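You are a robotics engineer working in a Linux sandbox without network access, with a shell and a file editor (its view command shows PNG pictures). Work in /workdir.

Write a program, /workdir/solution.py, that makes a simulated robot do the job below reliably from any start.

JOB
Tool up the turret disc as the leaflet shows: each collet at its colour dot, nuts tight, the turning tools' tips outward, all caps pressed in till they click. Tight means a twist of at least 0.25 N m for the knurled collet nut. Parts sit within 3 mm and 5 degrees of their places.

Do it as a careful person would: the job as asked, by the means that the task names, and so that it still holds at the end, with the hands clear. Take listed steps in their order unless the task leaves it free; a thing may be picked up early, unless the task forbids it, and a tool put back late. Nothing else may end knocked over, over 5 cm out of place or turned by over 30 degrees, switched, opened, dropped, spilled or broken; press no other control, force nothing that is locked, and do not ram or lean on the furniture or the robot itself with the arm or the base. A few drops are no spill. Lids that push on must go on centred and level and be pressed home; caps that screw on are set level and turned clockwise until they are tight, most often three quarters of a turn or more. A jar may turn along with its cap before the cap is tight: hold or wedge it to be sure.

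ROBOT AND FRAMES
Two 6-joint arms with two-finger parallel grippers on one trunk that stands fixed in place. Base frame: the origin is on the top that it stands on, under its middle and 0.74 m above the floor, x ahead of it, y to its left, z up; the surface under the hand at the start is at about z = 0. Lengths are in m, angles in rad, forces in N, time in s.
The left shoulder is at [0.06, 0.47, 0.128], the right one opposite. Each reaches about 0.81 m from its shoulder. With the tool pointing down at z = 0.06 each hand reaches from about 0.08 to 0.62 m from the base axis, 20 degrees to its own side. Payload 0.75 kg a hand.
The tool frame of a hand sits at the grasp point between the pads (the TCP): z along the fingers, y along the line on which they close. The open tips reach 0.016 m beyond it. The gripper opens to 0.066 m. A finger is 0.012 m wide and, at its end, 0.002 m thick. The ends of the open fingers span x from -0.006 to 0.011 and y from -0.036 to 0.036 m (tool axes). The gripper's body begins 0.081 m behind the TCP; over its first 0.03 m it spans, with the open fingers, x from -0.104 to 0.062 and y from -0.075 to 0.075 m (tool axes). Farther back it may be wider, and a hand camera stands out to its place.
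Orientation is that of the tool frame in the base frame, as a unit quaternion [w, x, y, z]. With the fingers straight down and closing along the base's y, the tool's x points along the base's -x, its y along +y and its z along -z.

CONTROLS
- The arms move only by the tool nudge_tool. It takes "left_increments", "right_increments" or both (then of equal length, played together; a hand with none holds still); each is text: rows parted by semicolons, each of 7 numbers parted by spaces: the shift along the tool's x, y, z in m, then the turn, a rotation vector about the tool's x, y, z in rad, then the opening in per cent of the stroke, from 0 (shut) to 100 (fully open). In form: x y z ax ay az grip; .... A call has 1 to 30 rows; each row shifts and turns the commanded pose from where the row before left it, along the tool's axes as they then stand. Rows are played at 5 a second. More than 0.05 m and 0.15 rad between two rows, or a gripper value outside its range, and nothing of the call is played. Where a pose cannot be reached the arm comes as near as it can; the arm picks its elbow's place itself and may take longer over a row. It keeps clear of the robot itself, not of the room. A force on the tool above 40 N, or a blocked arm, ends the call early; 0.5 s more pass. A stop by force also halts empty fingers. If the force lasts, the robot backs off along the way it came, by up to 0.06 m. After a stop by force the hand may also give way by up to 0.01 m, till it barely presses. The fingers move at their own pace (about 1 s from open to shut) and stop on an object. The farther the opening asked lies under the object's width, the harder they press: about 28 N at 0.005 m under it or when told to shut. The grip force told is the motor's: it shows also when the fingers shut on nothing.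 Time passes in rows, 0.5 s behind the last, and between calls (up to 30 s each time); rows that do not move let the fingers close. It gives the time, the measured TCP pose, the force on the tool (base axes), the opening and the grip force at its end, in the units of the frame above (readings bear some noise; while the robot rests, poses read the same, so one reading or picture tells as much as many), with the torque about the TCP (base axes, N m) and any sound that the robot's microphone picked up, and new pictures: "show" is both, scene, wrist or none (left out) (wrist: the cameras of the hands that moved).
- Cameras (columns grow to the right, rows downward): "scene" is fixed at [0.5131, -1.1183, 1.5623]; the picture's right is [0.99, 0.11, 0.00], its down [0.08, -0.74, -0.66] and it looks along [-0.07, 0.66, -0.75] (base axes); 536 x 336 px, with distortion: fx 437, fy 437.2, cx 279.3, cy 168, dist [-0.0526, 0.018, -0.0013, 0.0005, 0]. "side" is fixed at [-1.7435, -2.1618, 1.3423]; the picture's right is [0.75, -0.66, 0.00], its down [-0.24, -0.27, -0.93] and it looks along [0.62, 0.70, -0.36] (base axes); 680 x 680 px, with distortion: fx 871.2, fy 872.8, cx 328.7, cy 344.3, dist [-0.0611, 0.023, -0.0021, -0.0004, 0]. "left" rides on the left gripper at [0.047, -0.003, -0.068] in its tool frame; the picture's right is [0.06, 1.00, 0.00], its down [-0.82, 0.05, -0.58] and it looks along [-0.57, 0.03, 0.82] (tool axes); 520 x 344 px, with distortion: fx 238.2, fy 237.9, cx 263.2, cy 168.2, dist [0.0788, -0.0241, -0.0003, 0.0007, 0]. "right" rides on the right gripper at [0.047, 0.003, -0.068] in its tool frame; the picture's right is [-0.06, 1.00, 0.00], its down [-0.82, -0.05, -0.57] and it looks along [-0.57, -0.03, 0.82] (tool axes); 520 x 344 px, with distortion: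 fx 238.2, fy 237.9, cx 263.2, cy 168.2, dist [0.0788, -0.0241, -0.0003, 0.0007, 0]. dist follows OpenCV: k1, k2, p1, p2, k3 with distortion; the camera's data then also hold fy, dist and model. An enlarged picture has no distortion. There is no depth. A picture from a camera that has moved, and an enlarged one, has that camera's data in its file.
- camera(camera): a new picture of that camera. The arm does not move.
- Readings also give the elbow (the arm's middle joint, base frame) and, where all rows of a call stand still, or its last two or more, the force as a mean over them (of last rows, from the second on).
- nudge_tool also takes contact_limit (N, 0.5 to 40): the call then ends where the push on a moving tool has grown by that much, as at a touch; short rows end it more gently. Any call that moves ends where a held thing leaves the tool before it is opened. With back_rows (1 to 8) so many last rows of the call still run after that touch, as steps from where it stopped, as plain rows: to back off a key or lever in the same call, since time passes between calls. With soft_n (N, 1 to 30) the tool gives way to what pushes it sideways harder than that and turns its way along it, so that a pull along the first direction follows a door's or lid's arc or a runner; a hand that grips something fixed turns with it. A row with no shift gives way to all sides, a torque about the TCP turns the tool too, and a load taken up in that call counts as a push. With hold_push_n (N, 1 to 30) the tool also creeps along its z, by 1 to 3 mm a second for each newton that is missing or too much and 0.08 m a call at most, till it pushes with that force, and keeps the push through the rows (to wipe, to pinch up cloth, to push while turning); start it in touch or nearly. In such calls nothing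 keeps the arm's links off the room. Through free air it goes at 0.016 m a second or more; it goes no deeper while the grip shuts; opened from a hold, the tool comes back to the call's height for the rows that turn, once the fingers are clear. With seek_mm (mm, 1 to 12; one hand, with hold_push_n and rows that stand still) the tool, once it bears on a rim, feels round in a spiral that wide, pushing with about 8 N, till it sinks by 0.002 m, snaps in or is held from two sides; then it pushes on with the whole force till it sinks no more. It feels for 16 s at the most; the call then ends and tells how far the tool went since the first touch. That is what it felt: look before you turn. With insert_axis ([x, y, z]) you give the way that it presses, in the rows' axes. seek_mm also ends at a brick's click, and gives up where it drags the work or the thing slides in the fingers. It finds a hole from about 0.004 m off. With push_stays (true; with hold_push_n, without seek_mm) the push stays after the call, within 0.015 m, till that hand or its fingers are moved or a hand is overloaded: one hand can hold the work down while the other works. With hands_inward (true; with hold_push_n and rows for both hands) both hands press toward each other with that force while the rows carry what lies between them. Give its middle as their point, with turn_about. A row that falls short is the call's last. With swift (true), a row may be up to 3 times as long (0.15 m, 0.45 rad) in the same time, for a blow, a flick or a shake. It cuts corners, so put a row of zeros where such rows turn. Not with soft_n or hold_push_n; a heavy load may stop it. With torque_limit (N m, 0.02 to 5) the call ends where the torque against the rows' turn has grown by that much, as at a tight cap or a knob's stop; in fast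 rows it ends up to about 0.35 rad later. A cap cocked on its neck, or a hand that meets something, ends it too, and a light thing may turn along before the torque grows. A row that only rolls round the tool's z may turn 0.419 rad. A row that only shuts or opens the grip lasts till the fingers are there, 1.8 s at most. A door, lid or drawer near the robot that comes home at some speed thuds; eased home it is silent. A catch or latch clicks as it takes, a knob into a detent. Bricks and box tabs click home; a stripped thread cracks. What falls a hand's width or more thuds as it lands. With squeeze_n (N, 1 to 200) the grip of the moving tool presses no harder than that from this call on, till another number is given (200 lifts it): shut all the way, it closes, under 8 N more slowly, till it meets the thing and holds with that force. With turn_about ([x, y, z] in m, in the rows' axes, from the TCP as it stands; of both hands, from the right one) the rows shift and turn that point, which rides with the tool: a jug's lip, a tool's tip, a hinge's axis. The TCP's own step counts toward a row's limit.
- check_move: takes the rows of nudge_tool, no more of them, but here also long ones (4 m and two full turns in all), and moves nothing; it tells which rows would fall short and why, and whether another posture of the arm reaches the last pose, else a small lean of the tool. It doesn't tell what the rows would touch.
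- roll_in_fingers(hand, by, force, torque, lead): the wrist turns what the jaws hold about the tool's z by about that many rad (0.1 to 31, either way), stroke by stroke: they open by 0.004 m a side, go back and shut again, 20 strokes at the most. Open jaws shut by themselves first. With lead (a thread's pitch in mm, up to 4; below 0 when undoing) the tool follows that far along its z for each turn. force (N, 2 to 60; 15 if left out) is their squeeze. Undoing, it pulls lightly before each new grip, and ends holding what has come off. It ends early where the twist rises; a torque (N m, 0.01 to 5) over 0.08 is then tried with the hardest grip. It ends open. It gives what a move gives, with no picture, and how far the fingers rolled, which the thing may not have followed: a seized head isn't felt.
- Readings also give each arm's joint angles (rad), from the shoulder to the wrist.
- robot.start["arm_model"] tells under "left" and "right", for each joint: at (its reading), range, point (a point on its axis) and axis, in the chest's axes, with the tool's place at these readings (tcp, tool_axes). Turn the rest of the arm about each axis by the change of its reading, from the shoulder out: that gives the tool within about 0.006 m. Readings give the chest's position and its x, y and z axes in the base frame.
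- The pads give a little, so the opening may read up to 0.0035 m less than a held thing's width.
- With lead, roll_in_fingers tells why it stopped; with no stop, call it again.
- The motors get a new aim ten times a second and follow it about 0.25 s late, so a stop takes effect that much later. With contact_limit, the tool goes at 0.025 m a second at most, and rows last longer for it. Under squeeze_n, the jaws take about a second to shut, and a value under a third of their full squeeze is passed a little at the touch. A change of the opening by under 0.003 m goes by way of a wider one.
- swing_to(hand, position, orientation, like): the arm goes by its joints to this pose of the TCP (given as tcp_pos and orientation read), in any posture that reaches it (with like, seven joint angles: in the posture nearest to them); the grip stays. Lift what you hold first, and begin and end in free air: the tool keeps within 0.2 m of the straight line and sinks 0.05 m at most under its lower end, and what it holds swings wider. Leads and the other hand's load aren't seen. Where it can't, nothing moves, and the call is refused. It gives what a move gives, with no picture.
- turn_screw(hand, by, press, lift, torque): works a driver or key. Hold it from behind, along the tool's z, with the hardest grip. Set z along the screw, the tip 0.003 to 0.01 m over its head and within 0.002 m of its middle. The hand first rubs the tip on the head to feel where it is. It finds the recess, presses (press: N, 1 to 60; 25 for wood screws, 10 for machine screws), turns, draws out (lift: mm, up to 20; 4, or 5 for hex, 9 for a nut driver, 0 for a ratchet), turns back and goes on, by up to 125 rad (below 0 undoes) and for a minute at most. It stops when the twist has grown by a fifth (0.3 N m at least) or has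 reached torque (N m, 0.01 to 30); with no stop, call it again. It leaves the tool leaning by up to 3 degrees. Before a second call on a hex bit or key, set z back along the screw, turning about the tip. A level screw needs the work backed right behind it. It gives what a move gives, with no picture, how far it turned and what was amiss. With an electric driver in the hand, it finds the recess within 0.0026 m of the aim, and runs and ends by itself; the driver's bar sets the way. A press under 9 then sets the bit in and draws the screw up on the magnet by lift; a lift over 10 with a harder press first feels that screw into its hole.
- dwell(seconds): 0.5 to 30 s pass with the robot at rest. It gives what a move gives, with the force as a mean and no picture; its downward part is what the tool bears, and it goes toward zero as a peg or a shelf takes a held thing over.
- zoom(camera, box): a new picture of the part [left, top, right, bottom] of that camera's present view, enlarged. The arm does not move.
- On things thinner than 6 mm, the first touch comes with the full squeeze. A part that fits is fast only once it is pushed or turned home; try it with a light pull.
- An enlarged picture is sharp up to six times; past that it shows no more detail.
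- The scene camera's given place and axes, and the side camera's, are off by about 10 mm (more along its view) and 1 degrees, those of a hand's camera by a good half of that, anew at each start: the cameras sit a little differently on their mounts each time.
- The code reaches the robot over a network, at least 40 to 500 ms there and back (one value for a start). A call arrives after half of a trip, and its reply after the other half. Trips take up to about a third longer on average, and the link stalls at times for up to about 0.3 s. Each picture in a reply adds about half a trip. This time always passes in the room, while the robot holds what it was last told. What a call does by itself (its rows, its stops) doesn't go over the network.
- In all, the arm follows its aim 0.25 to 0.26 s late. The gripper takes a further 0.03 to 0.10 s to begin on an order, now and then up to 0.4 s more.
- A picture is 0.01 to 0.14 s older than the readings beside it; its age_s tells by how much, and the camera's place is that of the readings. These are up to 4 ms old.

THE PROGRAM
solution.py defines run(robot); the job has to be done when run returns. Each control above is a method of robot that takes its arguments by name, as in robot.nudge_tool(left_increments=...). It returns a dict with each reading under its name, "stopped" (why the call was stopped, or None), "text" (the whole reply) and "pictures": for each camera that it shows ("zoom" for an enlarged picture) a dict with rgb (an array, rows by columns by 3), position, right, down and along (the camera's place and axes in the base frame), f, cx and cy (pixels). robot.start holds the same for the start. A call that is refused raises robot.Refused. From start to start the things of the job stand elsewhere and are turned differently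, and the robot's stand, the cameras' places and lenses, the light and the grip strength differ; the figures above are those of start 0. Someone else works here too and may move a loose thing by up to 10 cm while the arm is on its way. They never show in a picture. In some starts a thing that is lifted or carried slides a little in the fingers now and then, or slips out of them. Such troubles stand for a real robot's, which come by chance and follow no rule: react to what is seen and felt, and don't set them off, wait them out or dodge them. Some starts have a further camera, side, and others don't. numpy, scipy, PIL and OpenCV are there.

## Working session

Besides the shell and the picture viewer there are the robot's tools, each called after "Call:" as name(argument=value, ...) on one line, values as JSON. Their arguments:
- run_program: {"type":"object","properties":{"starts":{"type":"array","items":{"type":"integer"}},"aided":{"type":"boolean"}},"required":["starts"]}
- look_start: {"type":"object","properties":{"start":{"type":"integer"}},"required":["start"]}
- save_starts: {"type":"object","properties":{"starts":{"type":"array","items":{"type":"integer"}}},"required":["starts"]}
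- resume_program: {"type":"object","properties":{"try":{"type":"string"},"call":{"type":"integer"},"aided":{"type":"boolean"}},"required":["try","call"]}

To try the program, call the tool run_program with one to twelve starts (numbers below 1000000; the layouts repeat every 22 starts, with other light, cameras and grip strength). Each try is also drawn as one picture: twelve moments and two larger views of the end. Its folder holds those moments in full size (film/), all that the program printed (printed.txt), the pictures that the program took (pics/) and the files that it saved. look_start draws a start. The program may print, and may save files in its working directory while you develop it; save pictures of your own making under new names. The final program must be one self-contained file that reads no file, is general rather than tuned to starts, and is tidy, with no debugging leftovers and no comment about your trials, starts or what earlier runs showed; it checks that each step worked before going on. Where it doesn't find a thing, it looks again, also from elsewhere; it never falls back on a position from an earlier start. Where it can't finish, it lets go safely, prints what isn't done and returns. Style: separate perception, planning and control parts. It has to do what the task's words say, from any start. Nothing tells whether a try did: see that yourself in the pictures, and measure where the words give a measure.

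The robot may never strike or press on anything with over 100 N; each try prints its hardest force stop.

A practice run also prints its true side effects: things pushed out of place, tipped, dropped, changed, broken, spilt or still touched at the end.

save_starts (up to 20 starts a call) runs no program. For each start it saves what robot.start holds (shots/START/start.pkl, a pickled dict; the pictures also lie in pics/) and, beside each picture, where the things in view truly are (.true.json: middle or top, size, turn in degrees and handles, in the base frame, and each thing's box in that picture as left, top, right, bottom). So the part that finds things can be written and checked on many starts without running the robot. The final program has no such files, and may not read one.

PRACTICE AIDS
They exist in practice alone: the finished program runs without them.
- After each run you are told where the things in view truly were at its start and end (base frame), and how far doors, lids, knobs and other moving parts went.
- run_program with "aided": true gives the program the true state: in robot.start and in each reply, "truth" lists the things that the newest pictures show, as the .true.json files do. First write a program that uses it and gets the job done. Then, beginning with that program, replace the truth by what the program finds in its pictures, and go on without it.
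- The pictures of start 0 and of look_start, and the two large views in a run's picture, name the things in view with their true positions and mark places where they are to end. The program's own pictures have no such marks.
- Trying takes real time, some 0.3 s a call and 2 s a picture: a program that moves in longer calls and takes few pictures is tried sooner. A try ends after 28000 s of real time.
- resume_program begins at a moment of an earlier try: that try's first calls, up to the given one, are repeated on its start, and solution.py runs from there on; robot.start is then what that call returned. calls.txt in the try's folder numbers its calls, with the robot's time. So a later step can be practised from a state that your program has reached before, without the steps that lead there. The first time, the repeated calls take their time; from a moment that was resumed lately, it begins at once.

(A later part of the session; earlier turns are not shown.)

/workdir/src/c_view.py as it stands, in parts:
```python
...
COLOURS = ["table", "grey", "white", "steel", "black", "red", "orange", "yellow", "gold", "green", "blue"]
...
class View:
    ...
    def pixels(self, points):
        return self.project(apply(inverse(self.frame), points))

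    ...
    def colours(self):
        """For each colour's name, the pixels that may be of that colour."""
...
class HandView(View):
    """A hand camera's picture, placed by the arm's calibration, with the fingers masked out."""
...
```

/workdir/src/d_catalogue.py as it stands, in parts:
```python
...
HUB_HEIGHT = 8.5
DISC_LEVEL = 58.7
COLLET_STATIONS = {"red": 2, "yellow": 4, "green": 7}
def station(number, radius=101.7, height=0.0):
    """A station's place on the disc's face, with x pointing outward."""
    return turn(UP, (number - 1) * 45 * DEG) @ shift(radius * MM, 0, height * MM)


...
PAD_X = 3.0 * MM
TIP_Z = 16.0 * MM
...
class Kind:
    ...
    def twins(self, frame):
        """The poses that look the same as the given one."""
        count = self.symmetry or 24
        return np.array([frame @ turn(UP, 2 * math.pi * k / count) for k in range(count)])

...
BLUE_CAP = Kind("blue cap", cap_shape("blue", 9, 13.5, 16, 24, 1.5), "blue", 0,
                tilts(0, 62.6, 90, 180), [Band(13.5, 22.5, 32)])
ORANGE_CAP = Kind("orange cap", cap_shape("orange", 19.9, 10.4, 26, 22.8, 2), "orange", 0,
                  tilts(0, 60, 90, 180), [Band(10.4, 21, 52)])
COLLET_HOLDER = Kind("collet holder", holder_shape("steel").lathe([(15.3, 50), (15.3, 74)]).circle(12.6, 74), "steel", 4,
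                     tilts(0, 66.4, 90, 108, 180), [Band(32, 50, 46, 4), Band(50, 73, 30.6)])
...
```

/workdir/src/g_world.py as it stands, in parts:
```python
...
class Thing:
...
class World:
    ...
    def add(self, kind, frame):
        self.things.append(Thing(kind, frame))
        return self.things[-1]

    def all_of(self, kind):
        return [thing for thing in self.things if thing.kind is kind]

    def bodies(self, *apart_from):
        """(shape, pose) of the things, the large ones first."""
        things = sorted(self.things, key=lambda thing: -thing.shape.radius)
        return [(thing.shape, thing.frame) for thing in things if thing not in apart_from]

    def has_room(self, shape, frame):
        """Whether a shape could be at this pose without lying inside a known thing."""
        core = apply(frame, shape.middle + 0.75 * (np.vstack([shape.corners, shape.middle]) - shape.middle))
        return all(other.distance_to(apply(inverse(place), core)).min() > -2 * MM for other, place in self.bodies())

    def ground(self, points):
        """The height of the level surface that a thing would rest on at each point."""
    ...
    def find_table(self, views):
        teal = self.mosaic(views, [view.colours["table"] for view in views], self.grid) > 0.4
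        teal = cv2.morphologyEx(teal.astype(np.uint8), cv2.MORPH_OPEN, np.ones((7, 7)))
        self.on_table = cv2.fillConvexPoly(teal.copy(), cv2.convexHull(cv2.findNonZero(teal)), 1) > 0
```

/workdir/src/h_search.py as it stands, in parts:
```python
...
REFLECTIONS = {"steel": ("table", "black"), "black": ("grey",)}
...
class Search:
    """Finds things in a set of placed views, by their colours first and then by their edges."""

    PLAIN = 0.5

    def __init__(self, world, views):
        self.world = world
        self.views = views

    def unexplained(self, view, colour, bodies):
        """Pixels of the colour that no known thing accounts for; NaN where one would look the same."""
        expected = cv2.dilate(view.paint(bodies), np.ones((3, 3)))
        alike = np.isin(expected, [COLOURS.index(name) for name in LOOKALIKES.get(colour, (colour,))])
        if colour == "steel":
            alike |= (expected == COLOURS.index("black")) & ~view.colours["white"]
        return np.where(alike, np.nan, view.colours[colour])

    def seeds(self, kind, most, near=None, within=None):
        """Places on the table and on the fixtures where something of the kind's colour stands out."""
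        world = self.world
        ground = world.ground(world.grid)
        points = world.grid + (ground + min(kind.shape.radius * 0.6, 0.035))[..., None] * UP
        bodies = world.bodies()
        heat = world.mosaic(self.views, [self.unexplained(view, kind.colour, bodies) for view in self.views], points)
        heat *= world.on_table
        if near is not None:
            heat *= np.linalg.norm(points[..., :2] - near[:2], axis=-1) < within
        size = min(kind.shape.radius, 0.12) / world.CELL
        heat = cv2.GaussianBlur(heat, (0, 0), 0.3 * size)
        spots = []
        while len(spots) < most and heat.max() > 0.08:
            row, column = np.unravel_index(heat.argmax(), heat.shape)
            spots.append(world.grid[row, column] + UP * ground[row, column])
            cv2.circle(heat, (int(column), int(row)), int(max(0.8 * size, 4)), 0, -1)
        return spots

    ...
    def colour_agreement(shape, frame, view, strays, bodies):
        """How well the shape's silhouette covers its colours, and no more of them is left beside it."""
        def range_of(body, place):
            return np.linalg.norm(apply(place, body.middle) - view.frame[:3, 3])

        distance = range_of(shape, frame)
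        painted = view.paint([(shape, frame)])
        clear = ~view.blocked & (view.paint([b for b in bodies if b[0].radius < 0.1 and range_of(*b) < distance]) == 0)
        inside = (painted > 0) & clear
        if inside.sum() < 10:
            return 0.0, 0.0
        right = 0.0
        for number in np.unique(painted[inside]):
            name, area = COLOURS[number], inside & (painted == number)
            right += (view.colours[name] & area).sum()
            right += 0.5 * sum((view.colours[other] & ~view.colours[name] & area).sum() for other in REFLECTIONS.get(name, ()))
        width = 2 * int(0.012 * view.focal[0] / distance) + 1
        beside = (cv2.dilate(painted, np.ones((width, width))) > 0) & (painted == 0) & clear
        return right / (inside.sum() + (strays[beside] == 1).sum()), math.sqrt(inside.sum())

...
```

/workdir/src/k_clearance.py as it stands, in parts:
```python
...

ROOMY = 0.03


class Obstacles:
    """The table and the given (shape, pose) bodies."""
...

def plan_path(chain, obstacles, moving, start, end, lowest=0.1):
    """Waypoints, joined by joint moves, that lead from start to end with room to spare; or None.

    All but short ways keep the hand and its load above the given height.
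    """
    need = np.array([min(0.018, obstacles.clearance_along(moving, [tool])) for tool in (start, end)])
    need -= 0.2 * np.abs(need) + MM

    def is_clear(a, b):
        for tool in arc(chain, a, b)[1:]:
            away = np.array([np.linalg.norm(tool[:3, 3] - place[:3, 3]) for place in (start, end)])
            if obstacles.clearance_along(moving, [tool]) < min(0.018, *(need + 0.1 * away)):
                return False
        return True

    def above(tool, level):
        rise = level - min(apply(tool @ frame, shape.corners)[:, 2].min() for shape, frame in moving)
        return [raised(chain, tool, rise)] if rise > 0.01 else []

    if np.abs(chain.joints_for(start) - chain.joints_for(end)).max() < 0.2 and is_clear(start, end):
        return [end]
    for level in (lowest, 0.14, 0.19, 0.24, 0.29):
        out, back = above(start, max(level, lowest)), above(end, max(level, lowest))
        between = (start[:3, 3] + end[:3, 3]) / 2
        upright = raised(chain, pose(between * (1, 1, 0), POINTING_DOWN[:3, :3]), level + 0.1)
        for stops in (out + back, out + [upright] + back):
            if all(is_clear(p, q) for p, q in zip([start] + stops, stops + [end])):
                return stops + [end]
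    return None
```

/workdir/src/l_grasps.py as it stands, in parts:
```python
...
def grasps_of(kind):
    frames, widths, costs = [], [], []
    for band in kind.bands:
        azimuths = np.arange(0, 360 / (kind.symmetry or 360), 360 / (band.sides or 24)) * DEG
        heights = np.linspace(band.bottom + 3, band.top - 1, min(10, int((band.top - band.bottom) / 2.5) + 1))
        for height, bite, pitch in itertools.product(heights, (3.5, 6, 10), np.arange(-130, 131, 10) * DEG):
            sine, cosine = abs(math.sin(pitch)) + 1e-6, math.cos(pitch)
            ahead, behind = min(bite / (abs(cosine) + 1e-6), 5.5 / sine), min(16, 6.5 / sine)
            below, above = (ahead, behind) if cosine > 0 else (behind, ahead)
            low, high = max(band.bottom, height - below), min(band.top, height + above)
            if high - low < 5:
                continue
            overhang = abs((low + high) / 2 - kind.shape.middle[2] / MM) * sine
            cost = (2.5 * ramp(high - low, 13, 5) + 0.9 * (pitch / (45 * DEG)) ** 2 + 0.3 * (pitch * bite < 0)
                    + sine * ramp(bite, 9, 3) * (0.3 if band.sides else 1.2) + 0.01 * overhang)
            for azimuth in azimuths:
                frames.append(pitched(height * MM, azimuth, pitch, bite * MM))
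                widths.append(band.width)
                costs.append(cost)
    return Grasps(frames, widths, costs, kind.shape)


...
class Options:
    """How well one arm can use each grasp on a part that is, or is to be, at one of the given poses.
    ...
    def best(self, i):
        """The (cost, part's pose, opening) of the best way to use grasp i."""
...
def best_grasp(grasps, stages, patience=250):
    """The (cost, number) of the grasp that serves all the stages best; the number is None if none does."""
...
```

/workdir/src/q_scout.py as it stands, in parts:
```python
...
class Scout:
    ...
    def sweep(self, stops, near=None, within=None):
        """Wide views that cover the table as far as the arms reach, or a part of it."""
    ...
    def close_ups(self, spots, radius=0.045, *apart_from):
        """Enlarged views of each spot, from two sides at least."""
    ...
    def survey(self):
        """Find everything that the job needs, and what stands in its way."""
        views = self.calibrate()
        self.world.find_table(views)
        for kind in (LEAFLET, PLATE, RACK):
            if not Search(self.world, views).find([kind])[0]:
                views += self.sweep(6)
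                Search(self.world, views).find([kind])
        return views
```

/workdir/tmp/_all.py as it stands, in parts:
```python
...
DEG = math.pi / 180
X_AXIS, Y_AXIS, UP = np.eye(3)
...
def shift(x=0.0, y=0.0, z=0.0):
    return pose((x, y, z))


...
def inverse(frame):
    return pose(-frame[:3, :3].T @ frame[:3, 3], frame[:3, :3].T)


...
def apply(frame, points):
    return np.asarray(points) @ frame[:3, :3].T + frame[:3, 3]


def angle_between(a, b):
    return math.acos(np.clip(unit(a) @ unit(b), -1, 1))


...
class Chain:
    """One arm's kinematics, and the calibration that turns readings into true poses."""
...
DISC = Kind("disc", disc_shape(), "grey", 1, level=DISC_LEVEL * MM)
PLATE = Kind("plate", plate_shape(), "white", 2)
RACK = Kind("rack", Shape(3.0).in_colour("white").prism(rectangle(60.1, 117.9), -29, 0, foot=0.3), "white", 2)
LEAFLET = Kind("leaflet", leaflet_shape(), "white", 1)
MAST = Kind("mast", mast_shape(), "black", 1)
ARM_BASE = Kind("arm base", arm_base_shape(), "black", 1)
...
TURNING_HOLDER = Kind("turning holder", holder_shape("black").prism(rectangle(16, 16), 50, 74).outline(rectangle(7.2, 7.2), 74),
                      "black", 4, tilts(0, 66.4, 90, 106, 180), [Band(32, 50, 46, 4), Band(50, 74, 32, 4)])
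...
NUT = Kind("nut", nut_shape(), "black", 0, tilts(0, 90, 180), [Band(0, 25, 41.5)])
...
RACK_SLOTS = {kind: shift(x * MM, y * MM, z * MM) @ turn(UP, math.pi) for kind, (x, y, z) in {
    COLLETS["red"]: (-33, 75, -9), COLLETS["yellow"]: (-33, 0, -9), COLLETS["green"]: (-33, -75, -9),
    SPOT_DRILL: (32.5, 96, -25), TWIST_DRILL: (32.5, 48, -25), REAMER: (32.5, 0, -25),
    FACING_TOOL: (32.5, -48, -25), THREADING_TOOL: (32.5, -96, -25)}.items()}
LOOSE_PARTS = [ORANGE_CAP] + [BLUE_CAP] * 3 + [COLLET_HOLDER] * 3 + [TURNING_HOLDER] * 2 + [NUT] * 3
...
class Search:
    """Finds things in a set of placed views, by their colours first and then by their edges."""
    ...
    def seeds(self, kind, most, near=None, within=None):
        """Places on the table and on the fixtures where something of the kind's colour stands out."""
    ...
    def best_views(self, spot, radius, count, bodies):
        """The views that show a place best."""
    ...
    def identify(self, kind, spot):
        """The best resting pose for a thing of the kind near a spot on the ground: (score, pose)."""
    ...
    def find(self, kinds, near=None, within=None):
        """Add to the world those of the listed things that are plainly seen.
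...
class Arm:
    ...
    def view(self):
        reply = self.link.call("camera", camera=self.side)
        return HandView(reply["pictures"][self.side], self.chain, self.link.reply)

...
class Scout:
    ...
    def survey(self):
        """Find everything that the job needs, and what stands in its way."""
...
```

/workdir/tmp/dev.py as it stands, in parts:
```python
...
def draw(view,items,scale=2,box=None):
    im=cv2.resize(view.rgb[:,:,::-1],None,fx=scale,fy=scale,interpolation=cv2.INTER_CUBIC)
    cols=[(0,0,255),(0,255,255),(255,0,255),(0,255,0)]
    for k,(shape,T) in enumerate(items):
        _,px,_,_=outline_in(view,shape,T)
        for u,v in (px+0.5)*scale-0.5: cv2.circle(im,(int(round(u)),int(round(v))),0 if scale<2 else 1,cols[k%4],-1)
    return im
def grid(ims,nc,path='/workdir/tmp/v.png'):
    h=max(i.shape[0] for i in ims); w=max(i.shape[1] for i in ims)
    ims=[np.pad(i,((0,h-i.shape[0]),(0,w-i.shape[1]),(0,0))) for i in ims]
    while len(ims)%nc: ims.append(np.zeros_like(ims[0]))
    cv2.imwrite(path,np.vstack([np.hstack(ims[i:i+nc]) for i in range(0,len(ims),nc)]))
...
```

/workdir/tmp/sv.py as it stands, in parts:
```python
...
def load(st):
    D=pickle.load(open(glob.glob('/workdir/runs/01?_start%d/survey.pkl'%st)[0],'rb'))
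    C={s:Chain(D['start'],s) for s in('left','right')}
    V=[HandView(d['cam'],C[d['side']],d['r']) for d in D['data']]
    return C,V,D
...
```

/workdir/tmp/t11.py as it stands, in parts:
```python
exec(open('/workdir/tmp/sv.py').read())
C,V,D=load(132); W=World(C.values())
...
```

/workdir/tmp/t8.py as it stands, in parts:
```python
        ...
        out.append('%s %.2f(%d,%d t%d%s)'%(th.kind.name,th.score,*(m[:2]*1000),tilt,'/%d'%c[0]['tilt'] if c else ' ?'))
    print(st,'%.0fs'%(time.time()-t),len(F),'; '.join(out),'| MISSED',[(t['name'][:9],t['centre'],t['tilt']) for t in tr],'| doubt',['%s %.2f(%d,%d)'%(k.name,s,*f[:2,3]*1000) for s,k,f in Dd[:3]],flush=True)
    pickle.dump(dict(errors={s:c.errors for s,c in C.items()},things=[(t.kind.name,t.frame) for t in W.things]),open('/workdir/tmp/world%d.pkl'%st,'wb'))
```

Call:
run_program(starts=[117,125,127,114,123,112])

```text
start 117: the program ran to its end; ended at 259 s after 110 calls; force stops 0; side effects: none; picture: runs/016_start117/film.png
truly, at the start (base frame, m): collet holder middle [0.577, 0.451, 0.037], turned 7.0 degrees; red collet middle [0.419, -0.096, 0.038], turned -103.0 degrees; gold spot drill middle [0.488, -0.091, 0.037], turned -103.0 degrees; collet holder middle [0.551, 0.18, 0.037], turned -160.0 degrees; yellow collet middle [0.401, -0.169, 0.038], turned -103.0 degrees; black twist drill middle [0.477, -0.137, 0.042], turned -103.0 degrees; collet holder middle [0.51, 0.279, 0.037], turned 66.0 degrees; green collet middle [0.384, -0.242, 0.038], turned -103.0 degrees; silver reamer middle [0.466, -0.184, 0.041], turned -103.0 degrees; turning holder middle [0.139, 0.404, 0.048], turned 58.0 degrees; black facing tool middle [0.446, -0.229, 0.039], turned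 -103.0 degrees; turning holder middle [0.204, 0.537, 0.037], turned -121.0 degrees; silver threading tool middle [0.436, -0.276, 0.039], turned -103.0 degrees; knurled collet nut middle [0.413, -0.009, 0.013], turned -176.0 degrees; knurled collet nut middle [0.098, 0.015, 0.013], turned -167.0 degrees; knurled collet nut middle [0.296, -0.211, 0.013], turned 147.0 degrees
truly, at the end (base frame, m): collet holder middle [0.577, 0.451, 0.037], turned 7.0 degrees; red collet middle [0.419, -0.096, 0.038], turned -103.0 degrees; gold spot drill middle [0.488, -0.091, 0.037], turned -103.0 degrees; collet holder middle [0.551, 0.18, 0.037], turned -160.0 degrees; yellow collet middle [0.401, -0.169, 0.038], turned -103.0 degrees; black twist drill middle [0.477, -0.137, 0.042], turned -103.0 degrees; collet holder middle [0.51, 0.279, 0.037], turned 66.0 degrees; green collet middle [0.384, -0.242, 0.038], turned -103.0 degrees; silver reamer middle [0.466, -0.184, 0.041], turned -103.0 degrees; turning holder middle [0.215, 0.312, 0.023], turned 175.0 degrees; black facing tool middle [0.446, -0.229, 0.039], turned -103.0 degrees; turning holder middle [0.204, 0.537, 0.037], turned -121.0 degrees; silver threading tool middle [0.436, -0.276, 0.039], turned -103.0 degrees; knurled collet nut middle [0.413, -0.009, 0.013], turned -176.0 degrees; knurled collet nut middle [0.098, 0.015, 0.013], turned -167.0 degrees; knurled collet nut middle [0.296, -0.211, 0.013], turned 147.0 degrees
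29 69 168.7
10 [('blue cap', 0.47), ('blue cap', 0.38), ('turning holder', 0.38), ('turning holder', 0.33)]
50 104 252.8
54 110 258.9

start 125: the program ran to its end; ended at 233 s after 103 calls; force stops 0; side effects: none; picture: runs/016_start125/film.png
truly, at the start (base frame, m): collet holder middle [0.192, 0.118, 0.037], turned -125.0 degrees; red collet middle [0.422, -0.201, 0.038], turned -102.0 degrees; gold spot drill middle [0.491, -0.194, 0.037], turned -102.0 degrees; collet holder middle [0.27, 0.207, 0.037], turned -106.0 degrees; yellow collet middle [0.407, -0.274, 0.038], turned -102.0 degrees; black twist drill middle [0.481, -0.241, 0.042], turned -102.0 degrees; collet holder middle [0.615, 0.359, 0.037], turned -103.0 degrees; green collet middle [0.391, -0.348, 0.038], turned -102.0 degrees; silver reamer middle [0.471, -0.288, 0.041], turned -102.0 degrees; turning holder middle [0.147, 0.293, 0.023], turned -103.0 degrees; black facing tool middle [0.453, -0.333, 0.039], turned -102.0 degrees; turning holder middle [0.265, 0.441, 0.037], turned -11.0 degrees; silver threading tool middle [0.443, -0.38, 0.039], turned -102.0 degrees; knurled collet nut middle [0.167, -0.006, 0.013], turned 158.0 degrees; knurled collet nut middle [0.148, -0.164, 0.013], turned 32.0 degrees; knurled collet nut middle [0.22, -0.235, 0.013], turned 168.0 degrees
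truly, at the end (base frame, m): collet holder middle [0.192, 0.118, 0.037], turned -125.0 degrees; red collet middle [0.422, -0.201, 0.038], turned -102.0 degrees; gold spot drill middle [0.491, -0.194, 0.037], turned -102.0 degrees; collet holder middle [0.27, 0.207, 0.037], turned -106.0 degrees; yellow collet middle [0.407, -0.274, 0.038], turned -102.0 degrees; black twist drill middle [0.481, -0.241, 0.042], turned -102.0 degrees; collet holder middle [0.615, 0.359, 0.037], turned -103.0 degrees; green collet middle [0.391, -0.348, 0.038], turned -102.0 degrees; silver reamer middle [0.471, -0.288, 0.041], turned -102.0 degrees; turning holder middle [0.147, 0.293, 0.023], turned -103.0 degrees; black facing tool middle [0.453, -0.333, 0.039], turned -102.0 degrees; turning holder middle [0.265, 0.441, 0.037], turned -11.0 degrees; silver threading tool middle [0.443, -0.38, 0.039], turned -102.0 degrees; knurled collet nut middle [0.167, -0.006, 0.013], turned 158.0 degrees; knurled collet nut middle [0.148, -0.164, 0.013], turned 32.0 degrees; knurled collet nut middle [0.22, -0.235, 0.013], turned 168.0 degrees
29 66 159.4
11 [('nut', 0.48), ('nut', 0.38), ('nut', 0.37), ('nut', 0.32)]
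50 97 224.0
54 103 233.1

start 127: the program ran to its end; ended at 278 s after 109 calls; force stops 0; side effects: none; picture: runs/016_start127/film.png
truly, at the start (base frame, m): collet holder middle [0.336, 0.626, 0.037], turned -87.0 degrees; red collet middle [0.417, -0.074, 0.038], turned -66.0 degrees; gold spot drill middle [0.469, -0.028, 0.037], turned -66.0 degrees; collet holder middle [0.576, 0.428, 0.037], turned 129.0 degrees; yellow collet middle [0.448, -0.143, 0.038], turned -66.0 degrees; black twist drill middle [0.488, -0.072, 0.042], turned -66.0 degrees; collet holder middle [0.563, 0.514, 0.023], turned 174.0 degrees; green collet middle [0.479, -0.211, 0.038], turned -66.0 degrees; silver reamer middle [0.508, -0.115, 0.041], turned -66.0 degrees; turning holder middle [0.538, 0.256, 0.037], turned -73.0 degrees; black facing tool middle [0.52, -0.163, 0.039], turned -66.0 degrees; turning holder middle [0.142, 0.503, 0.045], turned 180.0 degrees; silver threading tool middle [0.54, -0.206, 0.039], turned -66.0 degrees; knurled collet nut middle [0.158, -0.059, 0.013], turned 68.0 degrees; knurled collet nut middle [0.26, -0.091, 0.013], turned -179.0 degrees; knurled collet nut middle [0.216, -0.286, 0.013], turned 2.0 degrees
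truly, at the end (base frame, m): collet holder middle [0.371, 0.688, 0.023], turned 35.0 degrees; red collet middle [0.417, -0.074, 0.038], turned -66.0 degrees; gold spot drill middle [0.469, -0.028, 0.037], turned -66.0 degrees; collet holder middle [0.576, 0.428, 0.037], turned 129.0 degrees; yellow collet middle [0.448, -0.143, 0.038], turned -66.0 degrees; black twist drill middle [0.488, -0.072, 0.042], turned -66.0 degrees; collet holder middle [0.563, 0.514, 0.023], turned 174.0 degrees; green collet middle [0.479, -0.211, 0.038], turned -66.0 degrees; silver reamer middle [0.508, -0.115, 0.041], turned -66.0 degrees; turning holder middle [0.538, 0.256, 0.037], turned -73.0 degrees; black facing tool middle [0.52, -0.163, 0.039], turned -66.0 degrees; turning holder middle [0.512, 0.581, 0.023], turned 143.0 degrees; silver threading tool middle [0.54, -0.206, 0.039], turned -66.0 degrees; knurled collet nut middle [0.158, -0.059, 0.013], turned 68.0 degrees; knurled collet nut middle [0.26, -0.091, 0.013], turned -179.0 degrees; knurled collet nut middle [0.216, -0.286, 0.013], turned 2.0 degrees
29 69 191.7
11 [('collet holder', 0.48), ('collet holder', 0.41), ('collet holder', 0.38), ('collet holder', 0.32)]
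52 103 267.5
56 109 277.1

start 114: the program ran to its end; ended at 262 s after 106 calls; force stops 0; side effects: none; picture: runs/016_start114/film.png
truly, at the start (base frame, m): collet holder middle [0.213, 0.578, 0.037], turned 139.0 degrees; red collet middle [0.358, -0.083, 0.038], turned -99.0 degrees; gold spot drill middle [0.427, -0.073, 0.037], turned -99.0 degrees; collet holder middle [0.561, 0.367, 0.037], turned 66.0 degrees; yellow collet middle [0.346, -0.157, 0.038], turned -99.0 degrees; black twist drill middle [0.419, -0.121, 0.042], turned -99.0 degrees; collet holder middle [0.18, 0.227, 0.037], turned 45.0 degrees; green collet middle [0.334, -0.231, 0.038], turned -99.0 degrees; silver reamer middle [0.412, -0.168, 0.041], turned -99.0 degrees; turning holder middle [0.424, 0.543, 0.037], turned 37.0 degrees; black facing tool middle [0.395, -0.214, 0.039], turned -99.0 degrees; turning holder middle [0.478, 0.175, 0.037], turned -24.0 degrees; silver threading tool middle [0.388, -0.261, 0.039], turned -99.0 degrees; knurled collet nut middle [0.095, -0.085, 0.013], turned 25.0 degrees; knurled collet nut middle [0.231, -0.224, 0.013], turned -78.0 degrees; knurled collet nut middle [0.124, -0.214, 0.013], turned 70.0 degrees
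truly, at the end (base frame, m): collet holder middle [0.213, 0.578, 0.037], turned 139.0 degrees; red collet middle [0.358, -0.083, 0.038], turned -99.0 degrees; gold spot drill middle [0.427, -0.073, 0.037], turned -99.0 degrees; collet holder middle [0.561, 0.367, 0.037], turned 66.0 degrees; yellow collet middle [0.346, -0.157, 0.038], turned -99.0 degrees; black twist drill middle [0.419, -0.121, 0.042], turned -99.0 degrees; collet holder middle [0.18, 0.227, 0.037], turned 45.0 degrees; green collet middle [0.334, -0.231, 0.038], turned -99.0 degrees; silver reamer middle [0.412, -0.168, 0.041], turned -99.0 degrees; turning holder middle [0.424, 0.543, 0.037], turned 37.0 degrees; black facing tool middle [0.395, -0.214, 0.039], turned -99.0 degrees; turning holder middle [0.478, 0.175, 0.037], turned -24.0 degrees; silver threading tool middle [0.388, -0.261, 0.039], turned -99.0 degrees; knurled collet nut middle [0.095, -0.085, 0.013], turned 25.0 degrees; knurled collet nut middle [0.231, -0.224, 0.013], turned -78.0 degrees; knurled collet nut middle [0.124, -0.214, 0.013], turned 70.0 degrees
28 63 165.5
11 [('turning holder', 0.49), ('turning holder', 0.32), ('turning holder', 0.3)]
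53 100 251.7
57 106 261.0

start 123: the program ran to its end; ended at 233 s after 106 calls; force stops 0; side effects: none; picture: runs/016_start123/film.png
truly, at the start (base frame, m): collet holder middle [0.195, 0.409, 0.037], turned -82.0 degrees; red collet middle [0.39, -0.13, 0.038], turned -81.0 degrees; gold spot drill middle [0.452, -0.098, 0.037], turned -81.0 degrees; collet holder middle [0.29, 0.207, 0.041], turned 90.0 degrees; yellow collet middle [0.402, -0.204, 0.038], turned -81.0 degrees; black twist drill middle [0.46, -0.146, 0.042], turned -81.0 degrees; collet holder middle [0.497, 0.037, 0.037], turned -161.0 degrees; green collet middle [0.414, -0.278, 0.038], turned -81.0 degrees; silver reamer middle [0.467, -0.193, 0.041], turned -81.0 degrees; turning holder middle [0.449, 0.177, 0.037], turned 75.0 degrees; black facing tool middle [0.466, -0.242, 0.039], turned -81.0 degrees; turning holder middle [0.349, 0.51, 0.037], turned -55.0 degrees; silver threading tool middle [0.475, -0.289, 0.039], turned -81.0 degrees; knurled collet nut middle [0.207, -0.094, 0.013], turned -47.0 degrees; knurled collet nut middle [0.175, -0.232, 0.013], turned -6.0 degrees; knurled collet nut middle [0.039, -0.302, 0.013], turned 81.0 degrees
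truly, at the end (base frame, m): collet holder middle [0.195, 0.409, 0.037], turned -82.0 degrees; red collet middle [0.39, -0.13, 0.038], turned -81.0 degrees; gold spot drill middle [0.452, -0.098, 0.037], turned -81.0 degrees; collet holder middle [0.29, 0.207, 0.041], turned 90.0 degrees; yellow collet middle [0.402, -0.204, 0.038], turned -81.0 degrees; black twist drill middle [0.46, -0.146, 0.042], turned -81.0 degrees; collet holder middle [0.497, 0.037, 0.037], turned -161.0 degrees; green collet middle [0.414, -0.278, 0.038], turned -81.0 degrees; silver reamer middle [0.467, -0.193, 0.041], turned -81.0 degrees; turning holder middle [0.449, 0.177, 0.037], turned 75.0 degrees; black facing tool middle [0.466, -0.242, 0.039], turned -81.0 degrees; turning holder middle [0.349, 0.51, 0.037], turned -55.0 degrees; silver threading tool middle [0.475, -0.289, 0.039], turned -81.0 degrees; knurled collet nut middle [0.207, -0.094, 0.013], turned -47.0 degrees; knurled collet nut middle [0.175, -0.232, 0.013], turned -6.0 degrees; knurled collet nut middle [0.039, -0.302, 0.013], turned 81.0 degrees
28 63 148.5
12 []
52 100 224.9
56 106 232.5

start 112: the program ran to its end; ended at 249 s after 106 calls; force stops 0; side effects: none; picture: runs/016_start112/film.png
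truly, at the start (base frame, m): collet holder middle [0.551, 0.37, 0.037], turned -135.0 degrees; red collet middle [0.411, -0.119, 0.038], turned -72.0 degrees; gold spot drill middle [0.467, -0.078, 0.037], turned -72.0 degrees; collet holder middle [0.577, 0.532, 0.037], turned -146.0 degrees; yellow collet middle [0.434, -0.19, 0.038], turned -72.0 degrees; black twist drill middle [0.482, -0.124, 0.042], turned -72.0 degrees; collet holder middle [0.212, 0.186, 0.037], turned -2.0 degrees; green collet middle [0.457, -0.261, 0.038], turned -72.0 degrees; silver reamer middle [0.497, -0.17, 0.041], turned -72.0 degrees; turning holder middle [0.112, 0.249, 0.037], turned -118.0 degrees; black facing tool middle [0.503, -0.218, 0.039], turned -72.0 degrees; turning holder middle [0.247, 0.434, 0.023], turned -122.0 degrees; silver threading tool middle [0.519, -0.264, 0.039], turned -72.0 degrees; knurled collet nut middle [0.283, -0.006, 0.013], turned 79.0 degrees; knurled collet nut middle [0.223, -0.078, 0.013], turned 31.0 degrees; knurled collet nut middle [0.324, -0.26, 0.013], turned -10.0 degrees
truly, at the end (base frame, m): collet holder middle [0.551, 0.37, 0.037], turned -135.0 degrees; red collet middle [0.411, -0.119, 0.038], turned -72.0 degrees; gold spot drill middle [0.467, -0.078, 0.037], turned -72.0 degrees; collet holder middle [0.577, 0.532, 0.037], turned -146.0 degrees; yellow collet middle [0.434, -0.19, 0.038], turned -72.0 degrees; black twist drill middle [0.482, -0.124, 0.042], turned -72.0 degrees; collet holder middle [0.212, 0.186, 0.037], turned -2.0 degrees; green collet middle [0.457, -0.261, 0.038], turned -72.0 degrees; silver reamer middle [0.497, -0.17, 0.041], turned -72.0 degrees; turning holder middle [0.112, 0.249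, 0.037], turned -118.0 degrees; black facing tool middle [0.503, -0.218, 0.039], turned -72.0 degrees; turning holder middle [0.247, 0.434, 0.023], turned -122.0 degrees; silver threading tool middle [0.519, -0.264, 0.039], turned -72.0 degrees; knurled collet nut middle [0.283, -0.006, 0.013], turned 79.0 degrees; knurled collet nut middle [0.223, -0.078, 0.013], turned 31.0 degrees; knurled collet nut middle [0.324, -0.26, 0.013], turned -10.0 degrees
29 69 169.7
12 []
51 100 238.8
55 106 247.6
```

```bash
cd /workdir && cat >> tmp/sv.py <<'P'
KINDS={k.name:k for k in [DISC,PLATE,RACK,LEAFLET,MAST,ARM_BASE,*LOOSE_PARTS,*RACK_SLOTS]}
def mkview(d,C):
    c=C[d['side']]; F=d['read']
    pic=dict(rgb=d['rgb'],f=d['focal'][0],fy=d['focal'][1],cx=d['centre'][0],cy=d['centre'][1],dist=d['dist'],position=F[:3,3],right=F[:3,0],down=F[:3,1],along=F[:3,2])
    return HandView(pic,c,{c.side+'_joint angles':np.insert(d['joints']*c.signs,2,0),c.side+'_finger_gap':d['gap']})
def load2(run):
    D=pickle.load(open(glob.glob('/workdir/runs/%s/survey.pkl'%run)[0],'rb'))
    C={s:Chain(D['start'],s) for s in('left','right')}
    for s,c in C.items(): c.errors=D['errors'][s]; c.camera_gains=D['gains'][s]; c.calibrated=True
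    W=World(C.values())
    for n,f in D['things'][3:]:
        if KINDS[n] in(DISC,PLATE,RACK,LEAFLET): W.add(KINDS[n],f)
    return C,[mkview(d,C) for d in D['views']],W,D
def overlay(v,things,scale=1):
    return draw(v,[(t.shape,inverse(v.frame)@t.frame) for t in things if (apply(inverse(v.frame),t.middle)[2]>0.02)],scale)
P
cat > tmp/t12.py <<'P'
exec(open('/workdir/tmp/sv.py').read())
for run in sys.argv[1:]:
    t=time.time(); C,V,W,D=load2(run); W.find_table(V[:28]); S=Search(W,V); F,Dd=S.find(LOOSE_PARTS)
    print(run,[t.kind.name for t in W.things[3:7]],'%.0fs'%(time.time()-t),len(F),'; '.join('%s %.2f(%d,%d,%d t%d)'%(th.kind.name[:4],th.score,*(th.middle*1000),angle_between(th.frame[:3,2],UP)/DEG) for th in F),'| doubt',['%s %.2f(%d,%d)'%(k.name,s,*f[:2,3]*1000) for s,k,f in Dd[:3]],flush=True)
    if len(sys.argv)==2: grid([cv2.resize(overlay(v,W.things[3:]),None,fx=.75,fy=.75,interpolation=cv2.INTER_AREA) for v in V if v.focal[0]>300][:20],4)
P
export OMP_NUM_THREADS=1 OPENBLAS_NUM_THREADS=1; (python tmp/t12.py 016_start117 016_start125 016_start112 > tmp/o1.txt 2>&1 &) ; sleep 2; python tmp/t12.py 016_start114 016_start123 > tmp/o2.txt 2>&1; python tmp/t12.py 016_start127; cat tmp/o1.txt tmp/o2.txt
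```

```text
016_start127 ['disc', 'leaflet', 'plate', 'rack'] 16s 12 blue 0.70(219,387,11 t0); oran 0.70(438,363,46 t0); blue 0.67(250,275,11 t0); turn 0.66(539,253,36 t1); blue 0.65(197,133,13 t0); nut 0.62(216,-288,14 t0); nut 0.62(156,-61,12 t0); nut 0.61(258,-94,11 t0); coll 0.59(574,426,39 t0); turn 0.55(509,579,24 t90); coll 0.53(560,512,26 t89); coll 0.50(368,684,23 t67) | doubt []
016_start117 ['disc', 'leaflet', 'plate', 'rack'] 17s 10 oran 0.73(454,358,46 t0); nut 0.72(297,-212,11 t1); nut 0.70(97,12,12 t0); blue 0.66(287,484,11 t1); nut 0.65(412,-9,11 t1); coll 0.63(508,279,35 t0); coll 0.62(549,181,37 t0); turn 0.62(199,536,37 t0); blue 0.61(286,380,16 t64); coll 0.60(574,452,37 t0) | doubt ['turning holder 0.38(54,485)', 'turning holder 0.33(95,438)']
016_start125 ['disc', 'leaflet', 'plate', 'rack'] 16s 11 blue 0.77(138,191,12 t0); blue 0.73(247,300,11 t1); nut 0.73(149,-163,12 t1); nut 0.72(222,-233,12 t1); turn 0.72(147,293,22 t89); turn 0.71(264,442,36 t0); oran 0.66(457,260,47 t0); blue 0.66(283,353,10 t0); coll 0.64(191,119,35 t0); coll 0.64(270,208,36 t0); coll 0.55(614,361,35 t0) | doubt ['nut 0.48(16,-426)', 'nut 0.39(41,512)', 'nut 0.37(35,-397)']
016_start112 ['disc', 'leaflet', 'plate', 'rack'] 17s 12 blue 0.78(224,311,9 t0); nut 0.72(322,-257,11 t1); coll 0.71(207,188,35 t0); blue 0.69(277,578,11 t0); nut 0.69(220,-75,11 t0); turn 0.67(107,250,36 t0); oran 0.67(441,336,46 t1); blue 0.67(218,235,14 t90); turn 0.66(241,436,21 t90); nut 0.64(279,-3,12 t1); coll 0.58(546,375,34 t0); coll 0.53(570,536,34 t0) | doubt []
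016_start114 ['disc', 'leaflet', 'plate', 'rack'] 17s 12 blue 0.82(189,306,11 t0); blue 0.80(202,503,11 t0); nut 0.74(125,-212,12 t1); nut 0.69(94,-84,13 t1); nut 0.69(232,-221,11 t1); coll 0.65(177,229,36 t0); coll 0.64(208,581,35 t0); oran 0.63(418,290,47 t0); turn 0.61(418,547,36 t1); turn 0.56(475,180,36 t0); coll 0.51(557,371,36 t1); blue 0.64(53,294,12 t2) | doubt []
016_start123 ['disc', 'leaflet', 'plate', 'rack'] 16s 12 nut 0.74(207,-92,12 t1); blue 0.72(142,238,10 t0); nut 0.70(177,-230,12 t0); nut 0.69(41,-302,13 t1); blue 0.67(205,346,11 t0); coll 0.61(191,412,37 t1); coll 0.60(496,41,35 t1); turn 0.59(342,511,35 t0); coll 0.58(288,208,38 t3); blue 0.56(157,137,11 t2); oran 0.55(404,262,46 t4); turn 0.51(447,181,36 t1) | doubt []
```

View /workdir/tmp/v.png

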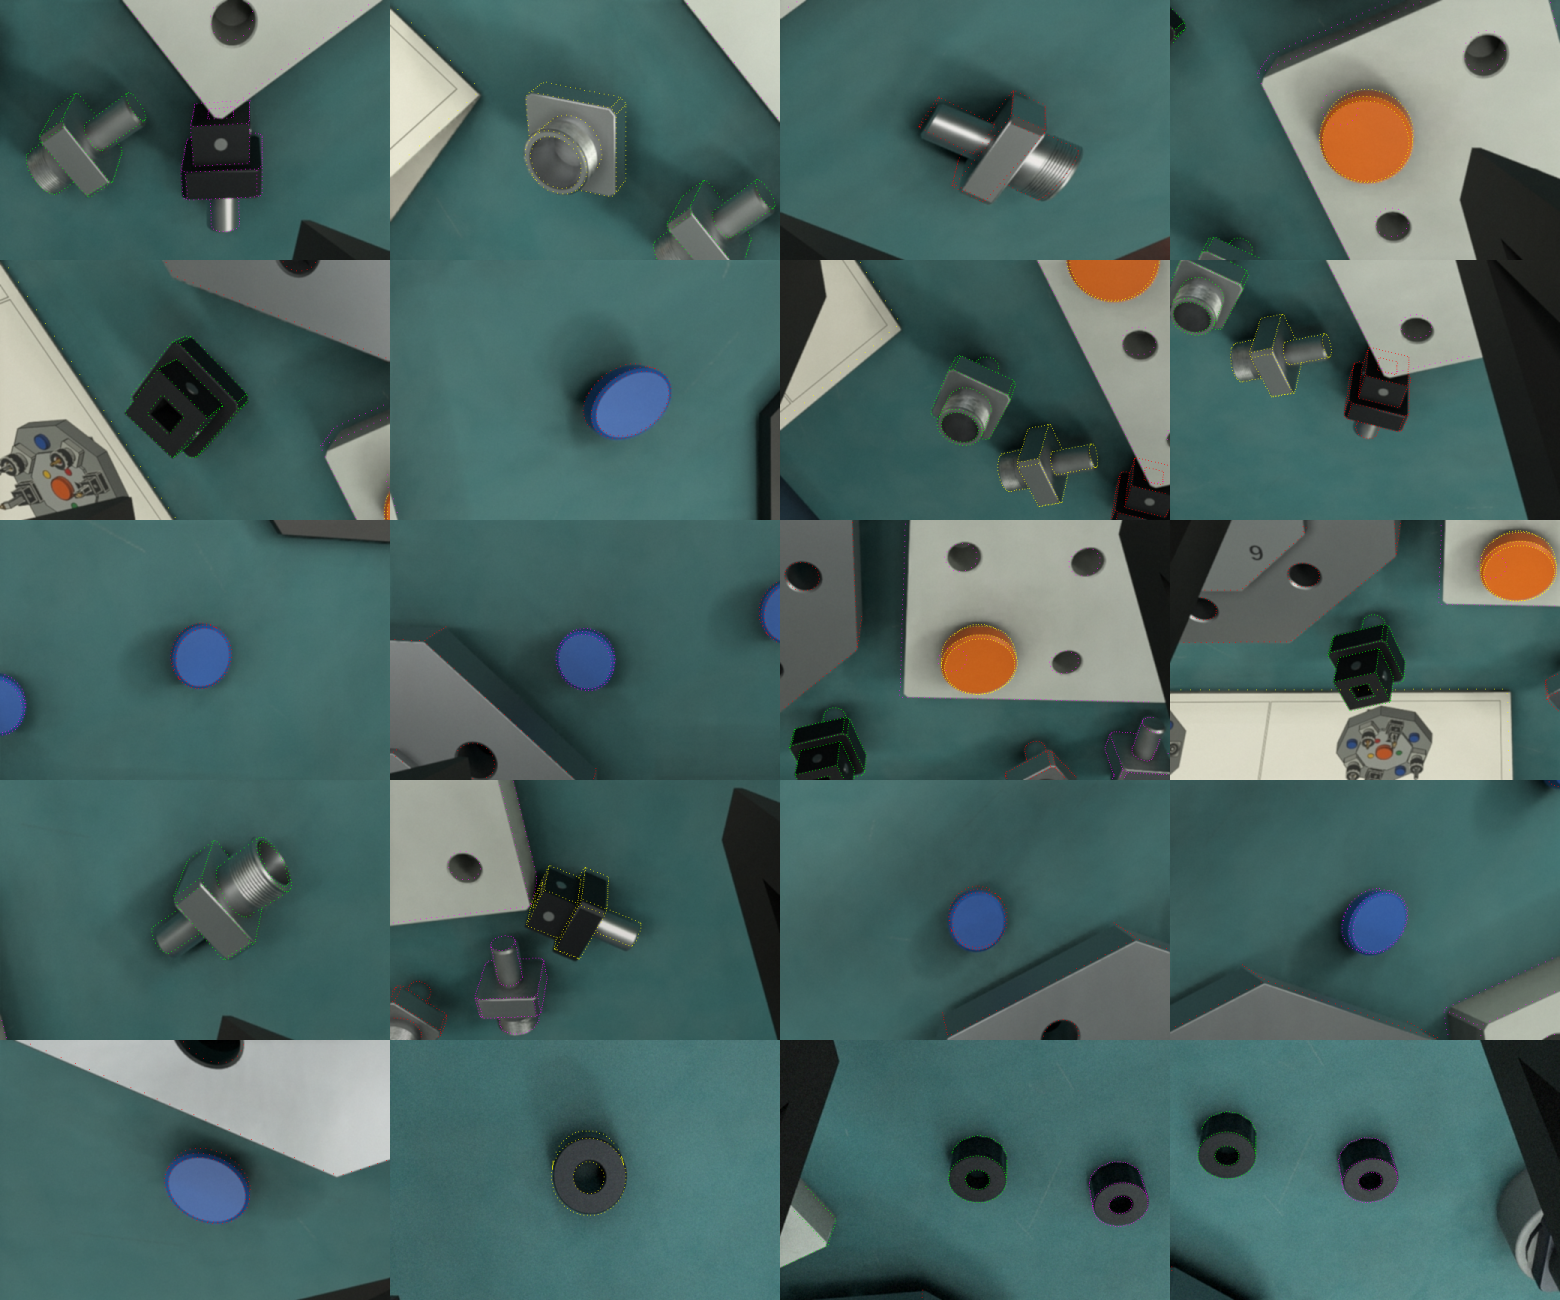

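```bash
cd /workdir && cat > tmp/t13.py <<'P'
exec(open('/workdir/tmp/sv.py').read())
ims=[]
for run,p,kind in(('016_start117',(0.215,0.312,0.0),TURNING_HOLDER),('016_start125',(0.167,-0.006,0.0),NUT)):
    C,V,W,D=load2(run); W.find_table(V[:28]); S=Search(W,V); p=np.array(p); B=S.best_views(p+UP*.02,0.04,5,W.bodies())
    sc,F=S.identify(kind,p); print(sc,F[:3,3],W.ground(p[None]),np.round(S.seeds(kind,8),3)[:,:2].tolist(),W.has_room(kind.shape,shift(*p)))
    for v in B:
        u=v.pixels(p+UP*.02); n=int(v.focal[0]*.45); ims.append(cv2.resize(cv2.getRectSubPix(overlay(v,W.things[:5]+[Thing(kind,F)]),(n,n),tuple(map(float,u))),(300,300),interpolation=cv2.INTER_CUBIC))
grid(ims,5)
P
python tmp/t13.py
```

```text
0.7110813420403941 [0.249 0.308 0.023] [0.] [[-0.01, 0.0], [0.2, 0.535], [0.055, 0.505], [0.06, 0.435], [0.41, -0.01], [0.1, 0.015], [-0.04, -0.005], [0.295, -0.21]] True
0.7239783466274755 [ 0.167 -0.005 -0.001] [0.] [[0.225, -0.235], [0.15, -0.165], [0.16, 0.29], [0.265, 0.445], [0.05, 0.515], [0.05, -0.425], [0.025, 0.44], [0.03, -0.435]] True
```

View /workdir/tmp/v.png

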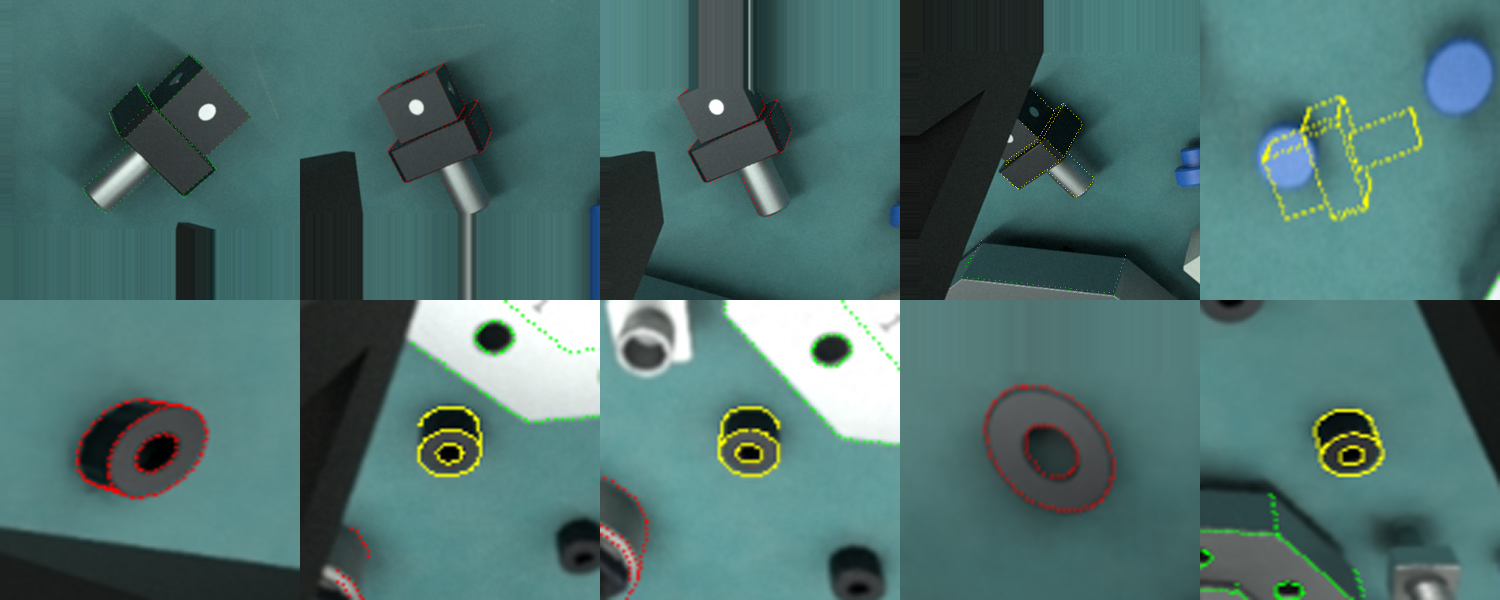

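```bash
cd /workdir && python - <<'P'
s=open('src/d_catalogue.py').read()
s=s.replace("DISC_LEVEL = 58.7","DISC_LEVEL = 59.8")
open('src/d_catalogue.py','w').write(s)
s=open('src/h_search.py').read()
s=s.replace('''        return np.where(alike, np.nan, view.colours[colour])
''','''        glint = 0.5 * (colour == "black") * (view.colours["grey"] & ~view.colours["white"] & (expected == 0))
        return np.where(alike, np.nan, np.maximum(view.colours[colour], glint))
''')
s=s.replace("        heat *= world.on_table\n","        heat *= world.on_table & (ground < 0.075)\n")
s=s.replace('''        right = 0.0
        for number in np.unique(painted[inside]):
            name, area = COLOURS[number], inside & (painted == number)
            right += (view.colours[name] & area).sum()
            right += 0.5 * sum((view.colours[other] & ~view.colours[name] & area).sum() for other in REFLECTIONS.get(name, ()))
''','''        right = 0.0
        for number in np.unique(painted[inside]):
            name, area = COLOURS[number], inside & (painted == number)
            glints = np.any([view.colours[other][area] for other in REFLECTIONS.get(name, (name,))], axis=0)
            right += np.maximum(view.colours[name][area], 0.6 * glints) @ np.where(np.isnan(strays[area]), 0.5, 1)
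''')
s=s.replace("    PLAIN = 0.5\n","    PLAIN = 0.46\n")
open('src/h_search.py','w').write(s)
s=open('src/q_scout.py').read()
s=s.replace('''                Search(self.world, views).find([kind])
        return views
''','''                Search(self.world, views).find([kind])
        self.crew.lowest = TRAVEL_HEIGHT
        missing = self.find(LOOSE_PARTS, views)
        for _ in range(3):
            missing = missing and self.find(missing, self.sweep(14))
        return missing

    def find(self, kinds, views, near=None, within=None):
        """Search wide views for things, and enter those that close-ups bear out; returns the other kinds."""
        missing = list(kinds)
        sighted, doubtful = Search(self.world, views).find(kinds, near, within)
        spots = [thing.middle for thing in sighted]
        for _, kind, frame in doubtful:
            spot = apply(frame, kind.shape.middle)
            if len(spots) < len(kinds) + 1 and all(np.linalg.norm(spot - other) > 0.03 for other in spots):
                spots.append(spot)
        close = self.close_ups(spots, 0.045, *sighted) if spots else []
        self.world.things = [thing for thing in self.world.things if thing not in sighted]
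        for thing in Search(self.world, close).find(kinds, near, within)[0] if close else ():
            missing.remove(thing.kind)
        return missing
''')
open('src/q_scout.py','w').write(s)
s=open('src/k_clearance.py').read()
s=s.replace("ROOMY = 0.03\n","ROOMY = 0.03\nTRAVEL_HEIGHT = 0.095\n").replace("start, end, lowest=0.1):","start, end, lowest):")
open('src/k_clearance.py','w').write(s)
s=open('src/l_grasps.py').read()
s=s.replace("+ 0.01 * overhang)","+ 0.01 * overhang\n                    + 1.5 * (kind.symmetry > 0 and not band.sides))")
open('src/l_grasps.py','w').write(s)
P
cat > tmp/t14.py <<'P'
exec(open('/workdir/tmp/sv.py').read())
for st in map(int,sys.argv[1:]):
    C,V,D=load(st); E=pickle.load(open('tmp/world%d.pkl'%st,'rb')); W=World(C.values())
    for n,f in E['things'][3:]: W.add(KINDS[n],f)
    disc=W.all_of(DISC)[0].frame
    jobs=[(ORANGE_CAP,shift(z=-.0019),.0104)]+[(BLUE_CAP,station(n,height=-13.5),.0135) for n in(3,6,8)]+[(COLLET_HOLDER,station(n,height=-32),.032) for n in(2,4,7)]+[(TURNING_HOLDER,station(n,height=-32),.032) for n in(1,5)]
    print(st,disc[:2,3])
    for kind,T,entry in jobs:
        c=[t for t in W.all_of(kind) if not t.fitted]
        if not c: continue
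        th=c[0]; t0=time.time(); g=grasps_of(kind); ob=Obstacles(W.bodies(th))
        a=Options(C['left'],ob,g,kind.twins(th.frame),.04); b=Options(C['left'],ob,g,kind.twins(disc@T),entry+.02)
        cost,i=best_grasp(g,[a,b])
        if i is None: print('  ',kind.name,'NONE',np.isfinite(a.bound).sum(),np.isfinite(b.bound).sum(),th.middle,'%.1fs'%(time.time()-t0))
        else:
            G=g.frames[i]; A=a.best(i); B=b.best(i)
            print('  ',kind.name,len(g.costs),'cost %.1f = %.1f+%.1f+%.1f'%(cost,g.costs[i],A[0],B[0]),'pitch %d tipz %.0f'%(angle_between(G[:3,2],-UP)/DEG,apply(G,(PAD_X,0,TIP_Z))[2]*1000),'open',A[2],B[2],'tilt %d'%(angle_between(th.frame[:3,2],UP)/DEG),'%.1fs'%(time.time()-t0))
        th.frame=disc@T; th.fitted=True
P
python tmp/t14.py 132 112 120 127
```

```text
132 [0.377 0.1  ]
   orange cap 400 cost 1.8 = 0.7+0.0+1.1 pitch 0 tipz 12 open 66 66 tilt 0 1.5s
   blue cap 319 cost 3.4 = 1.8+0.0+1.6 pitch 9 tipz 16 open 48 48 tilt 1 0.8s
   blue cap 319 cost 2.5 = 1.4+0.0+1.1 pitch 0 tipz 16 open 48 48 tilt 0 0.7s
   blue cap 319 cost 4.6 = 2.3+1.0+1.3 pitch 19 tipz 17 open 48 48 tilt 63 0.8s
   collet holder 5473 cost 0.2 = 0.0+0.0+0.2 pitch 0 tipz 37 open 62 62 tilt 1 0.4s
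   collet holder 5473 cost 0.8 = 0.6+0.1+0.1 pitch 19 tipz 40 open 62 62 tilt 0 0.1s
   collet holder 5473 cost 1.8 = 0.8+0.7+0.3 pitch 39 tipz 40 open 62 62 tilt 90 0.2s
   turning holder 1448 cost 0.3 = 0.0+0.1+0.2 pitch 0 tipz 37 open 62 62 tilt 0 0.1s
   turning holder 1448 cost 0.6 = 0.6+0.0+0.0 pitch 19 tipz 55 open 48 48 tilt 1 0.1sTraceback (most recent call last):
  File "/workdir/tmp/t14.py", line 3, in <module>
    C,V,D=load(st); E=pickle.load(open('tmp/world%d.pkl'%st,'rb')); W=World(C.values())
          ~~~~^^^^
  File "<string>", line 5, in load
KeyError: 'data'
```

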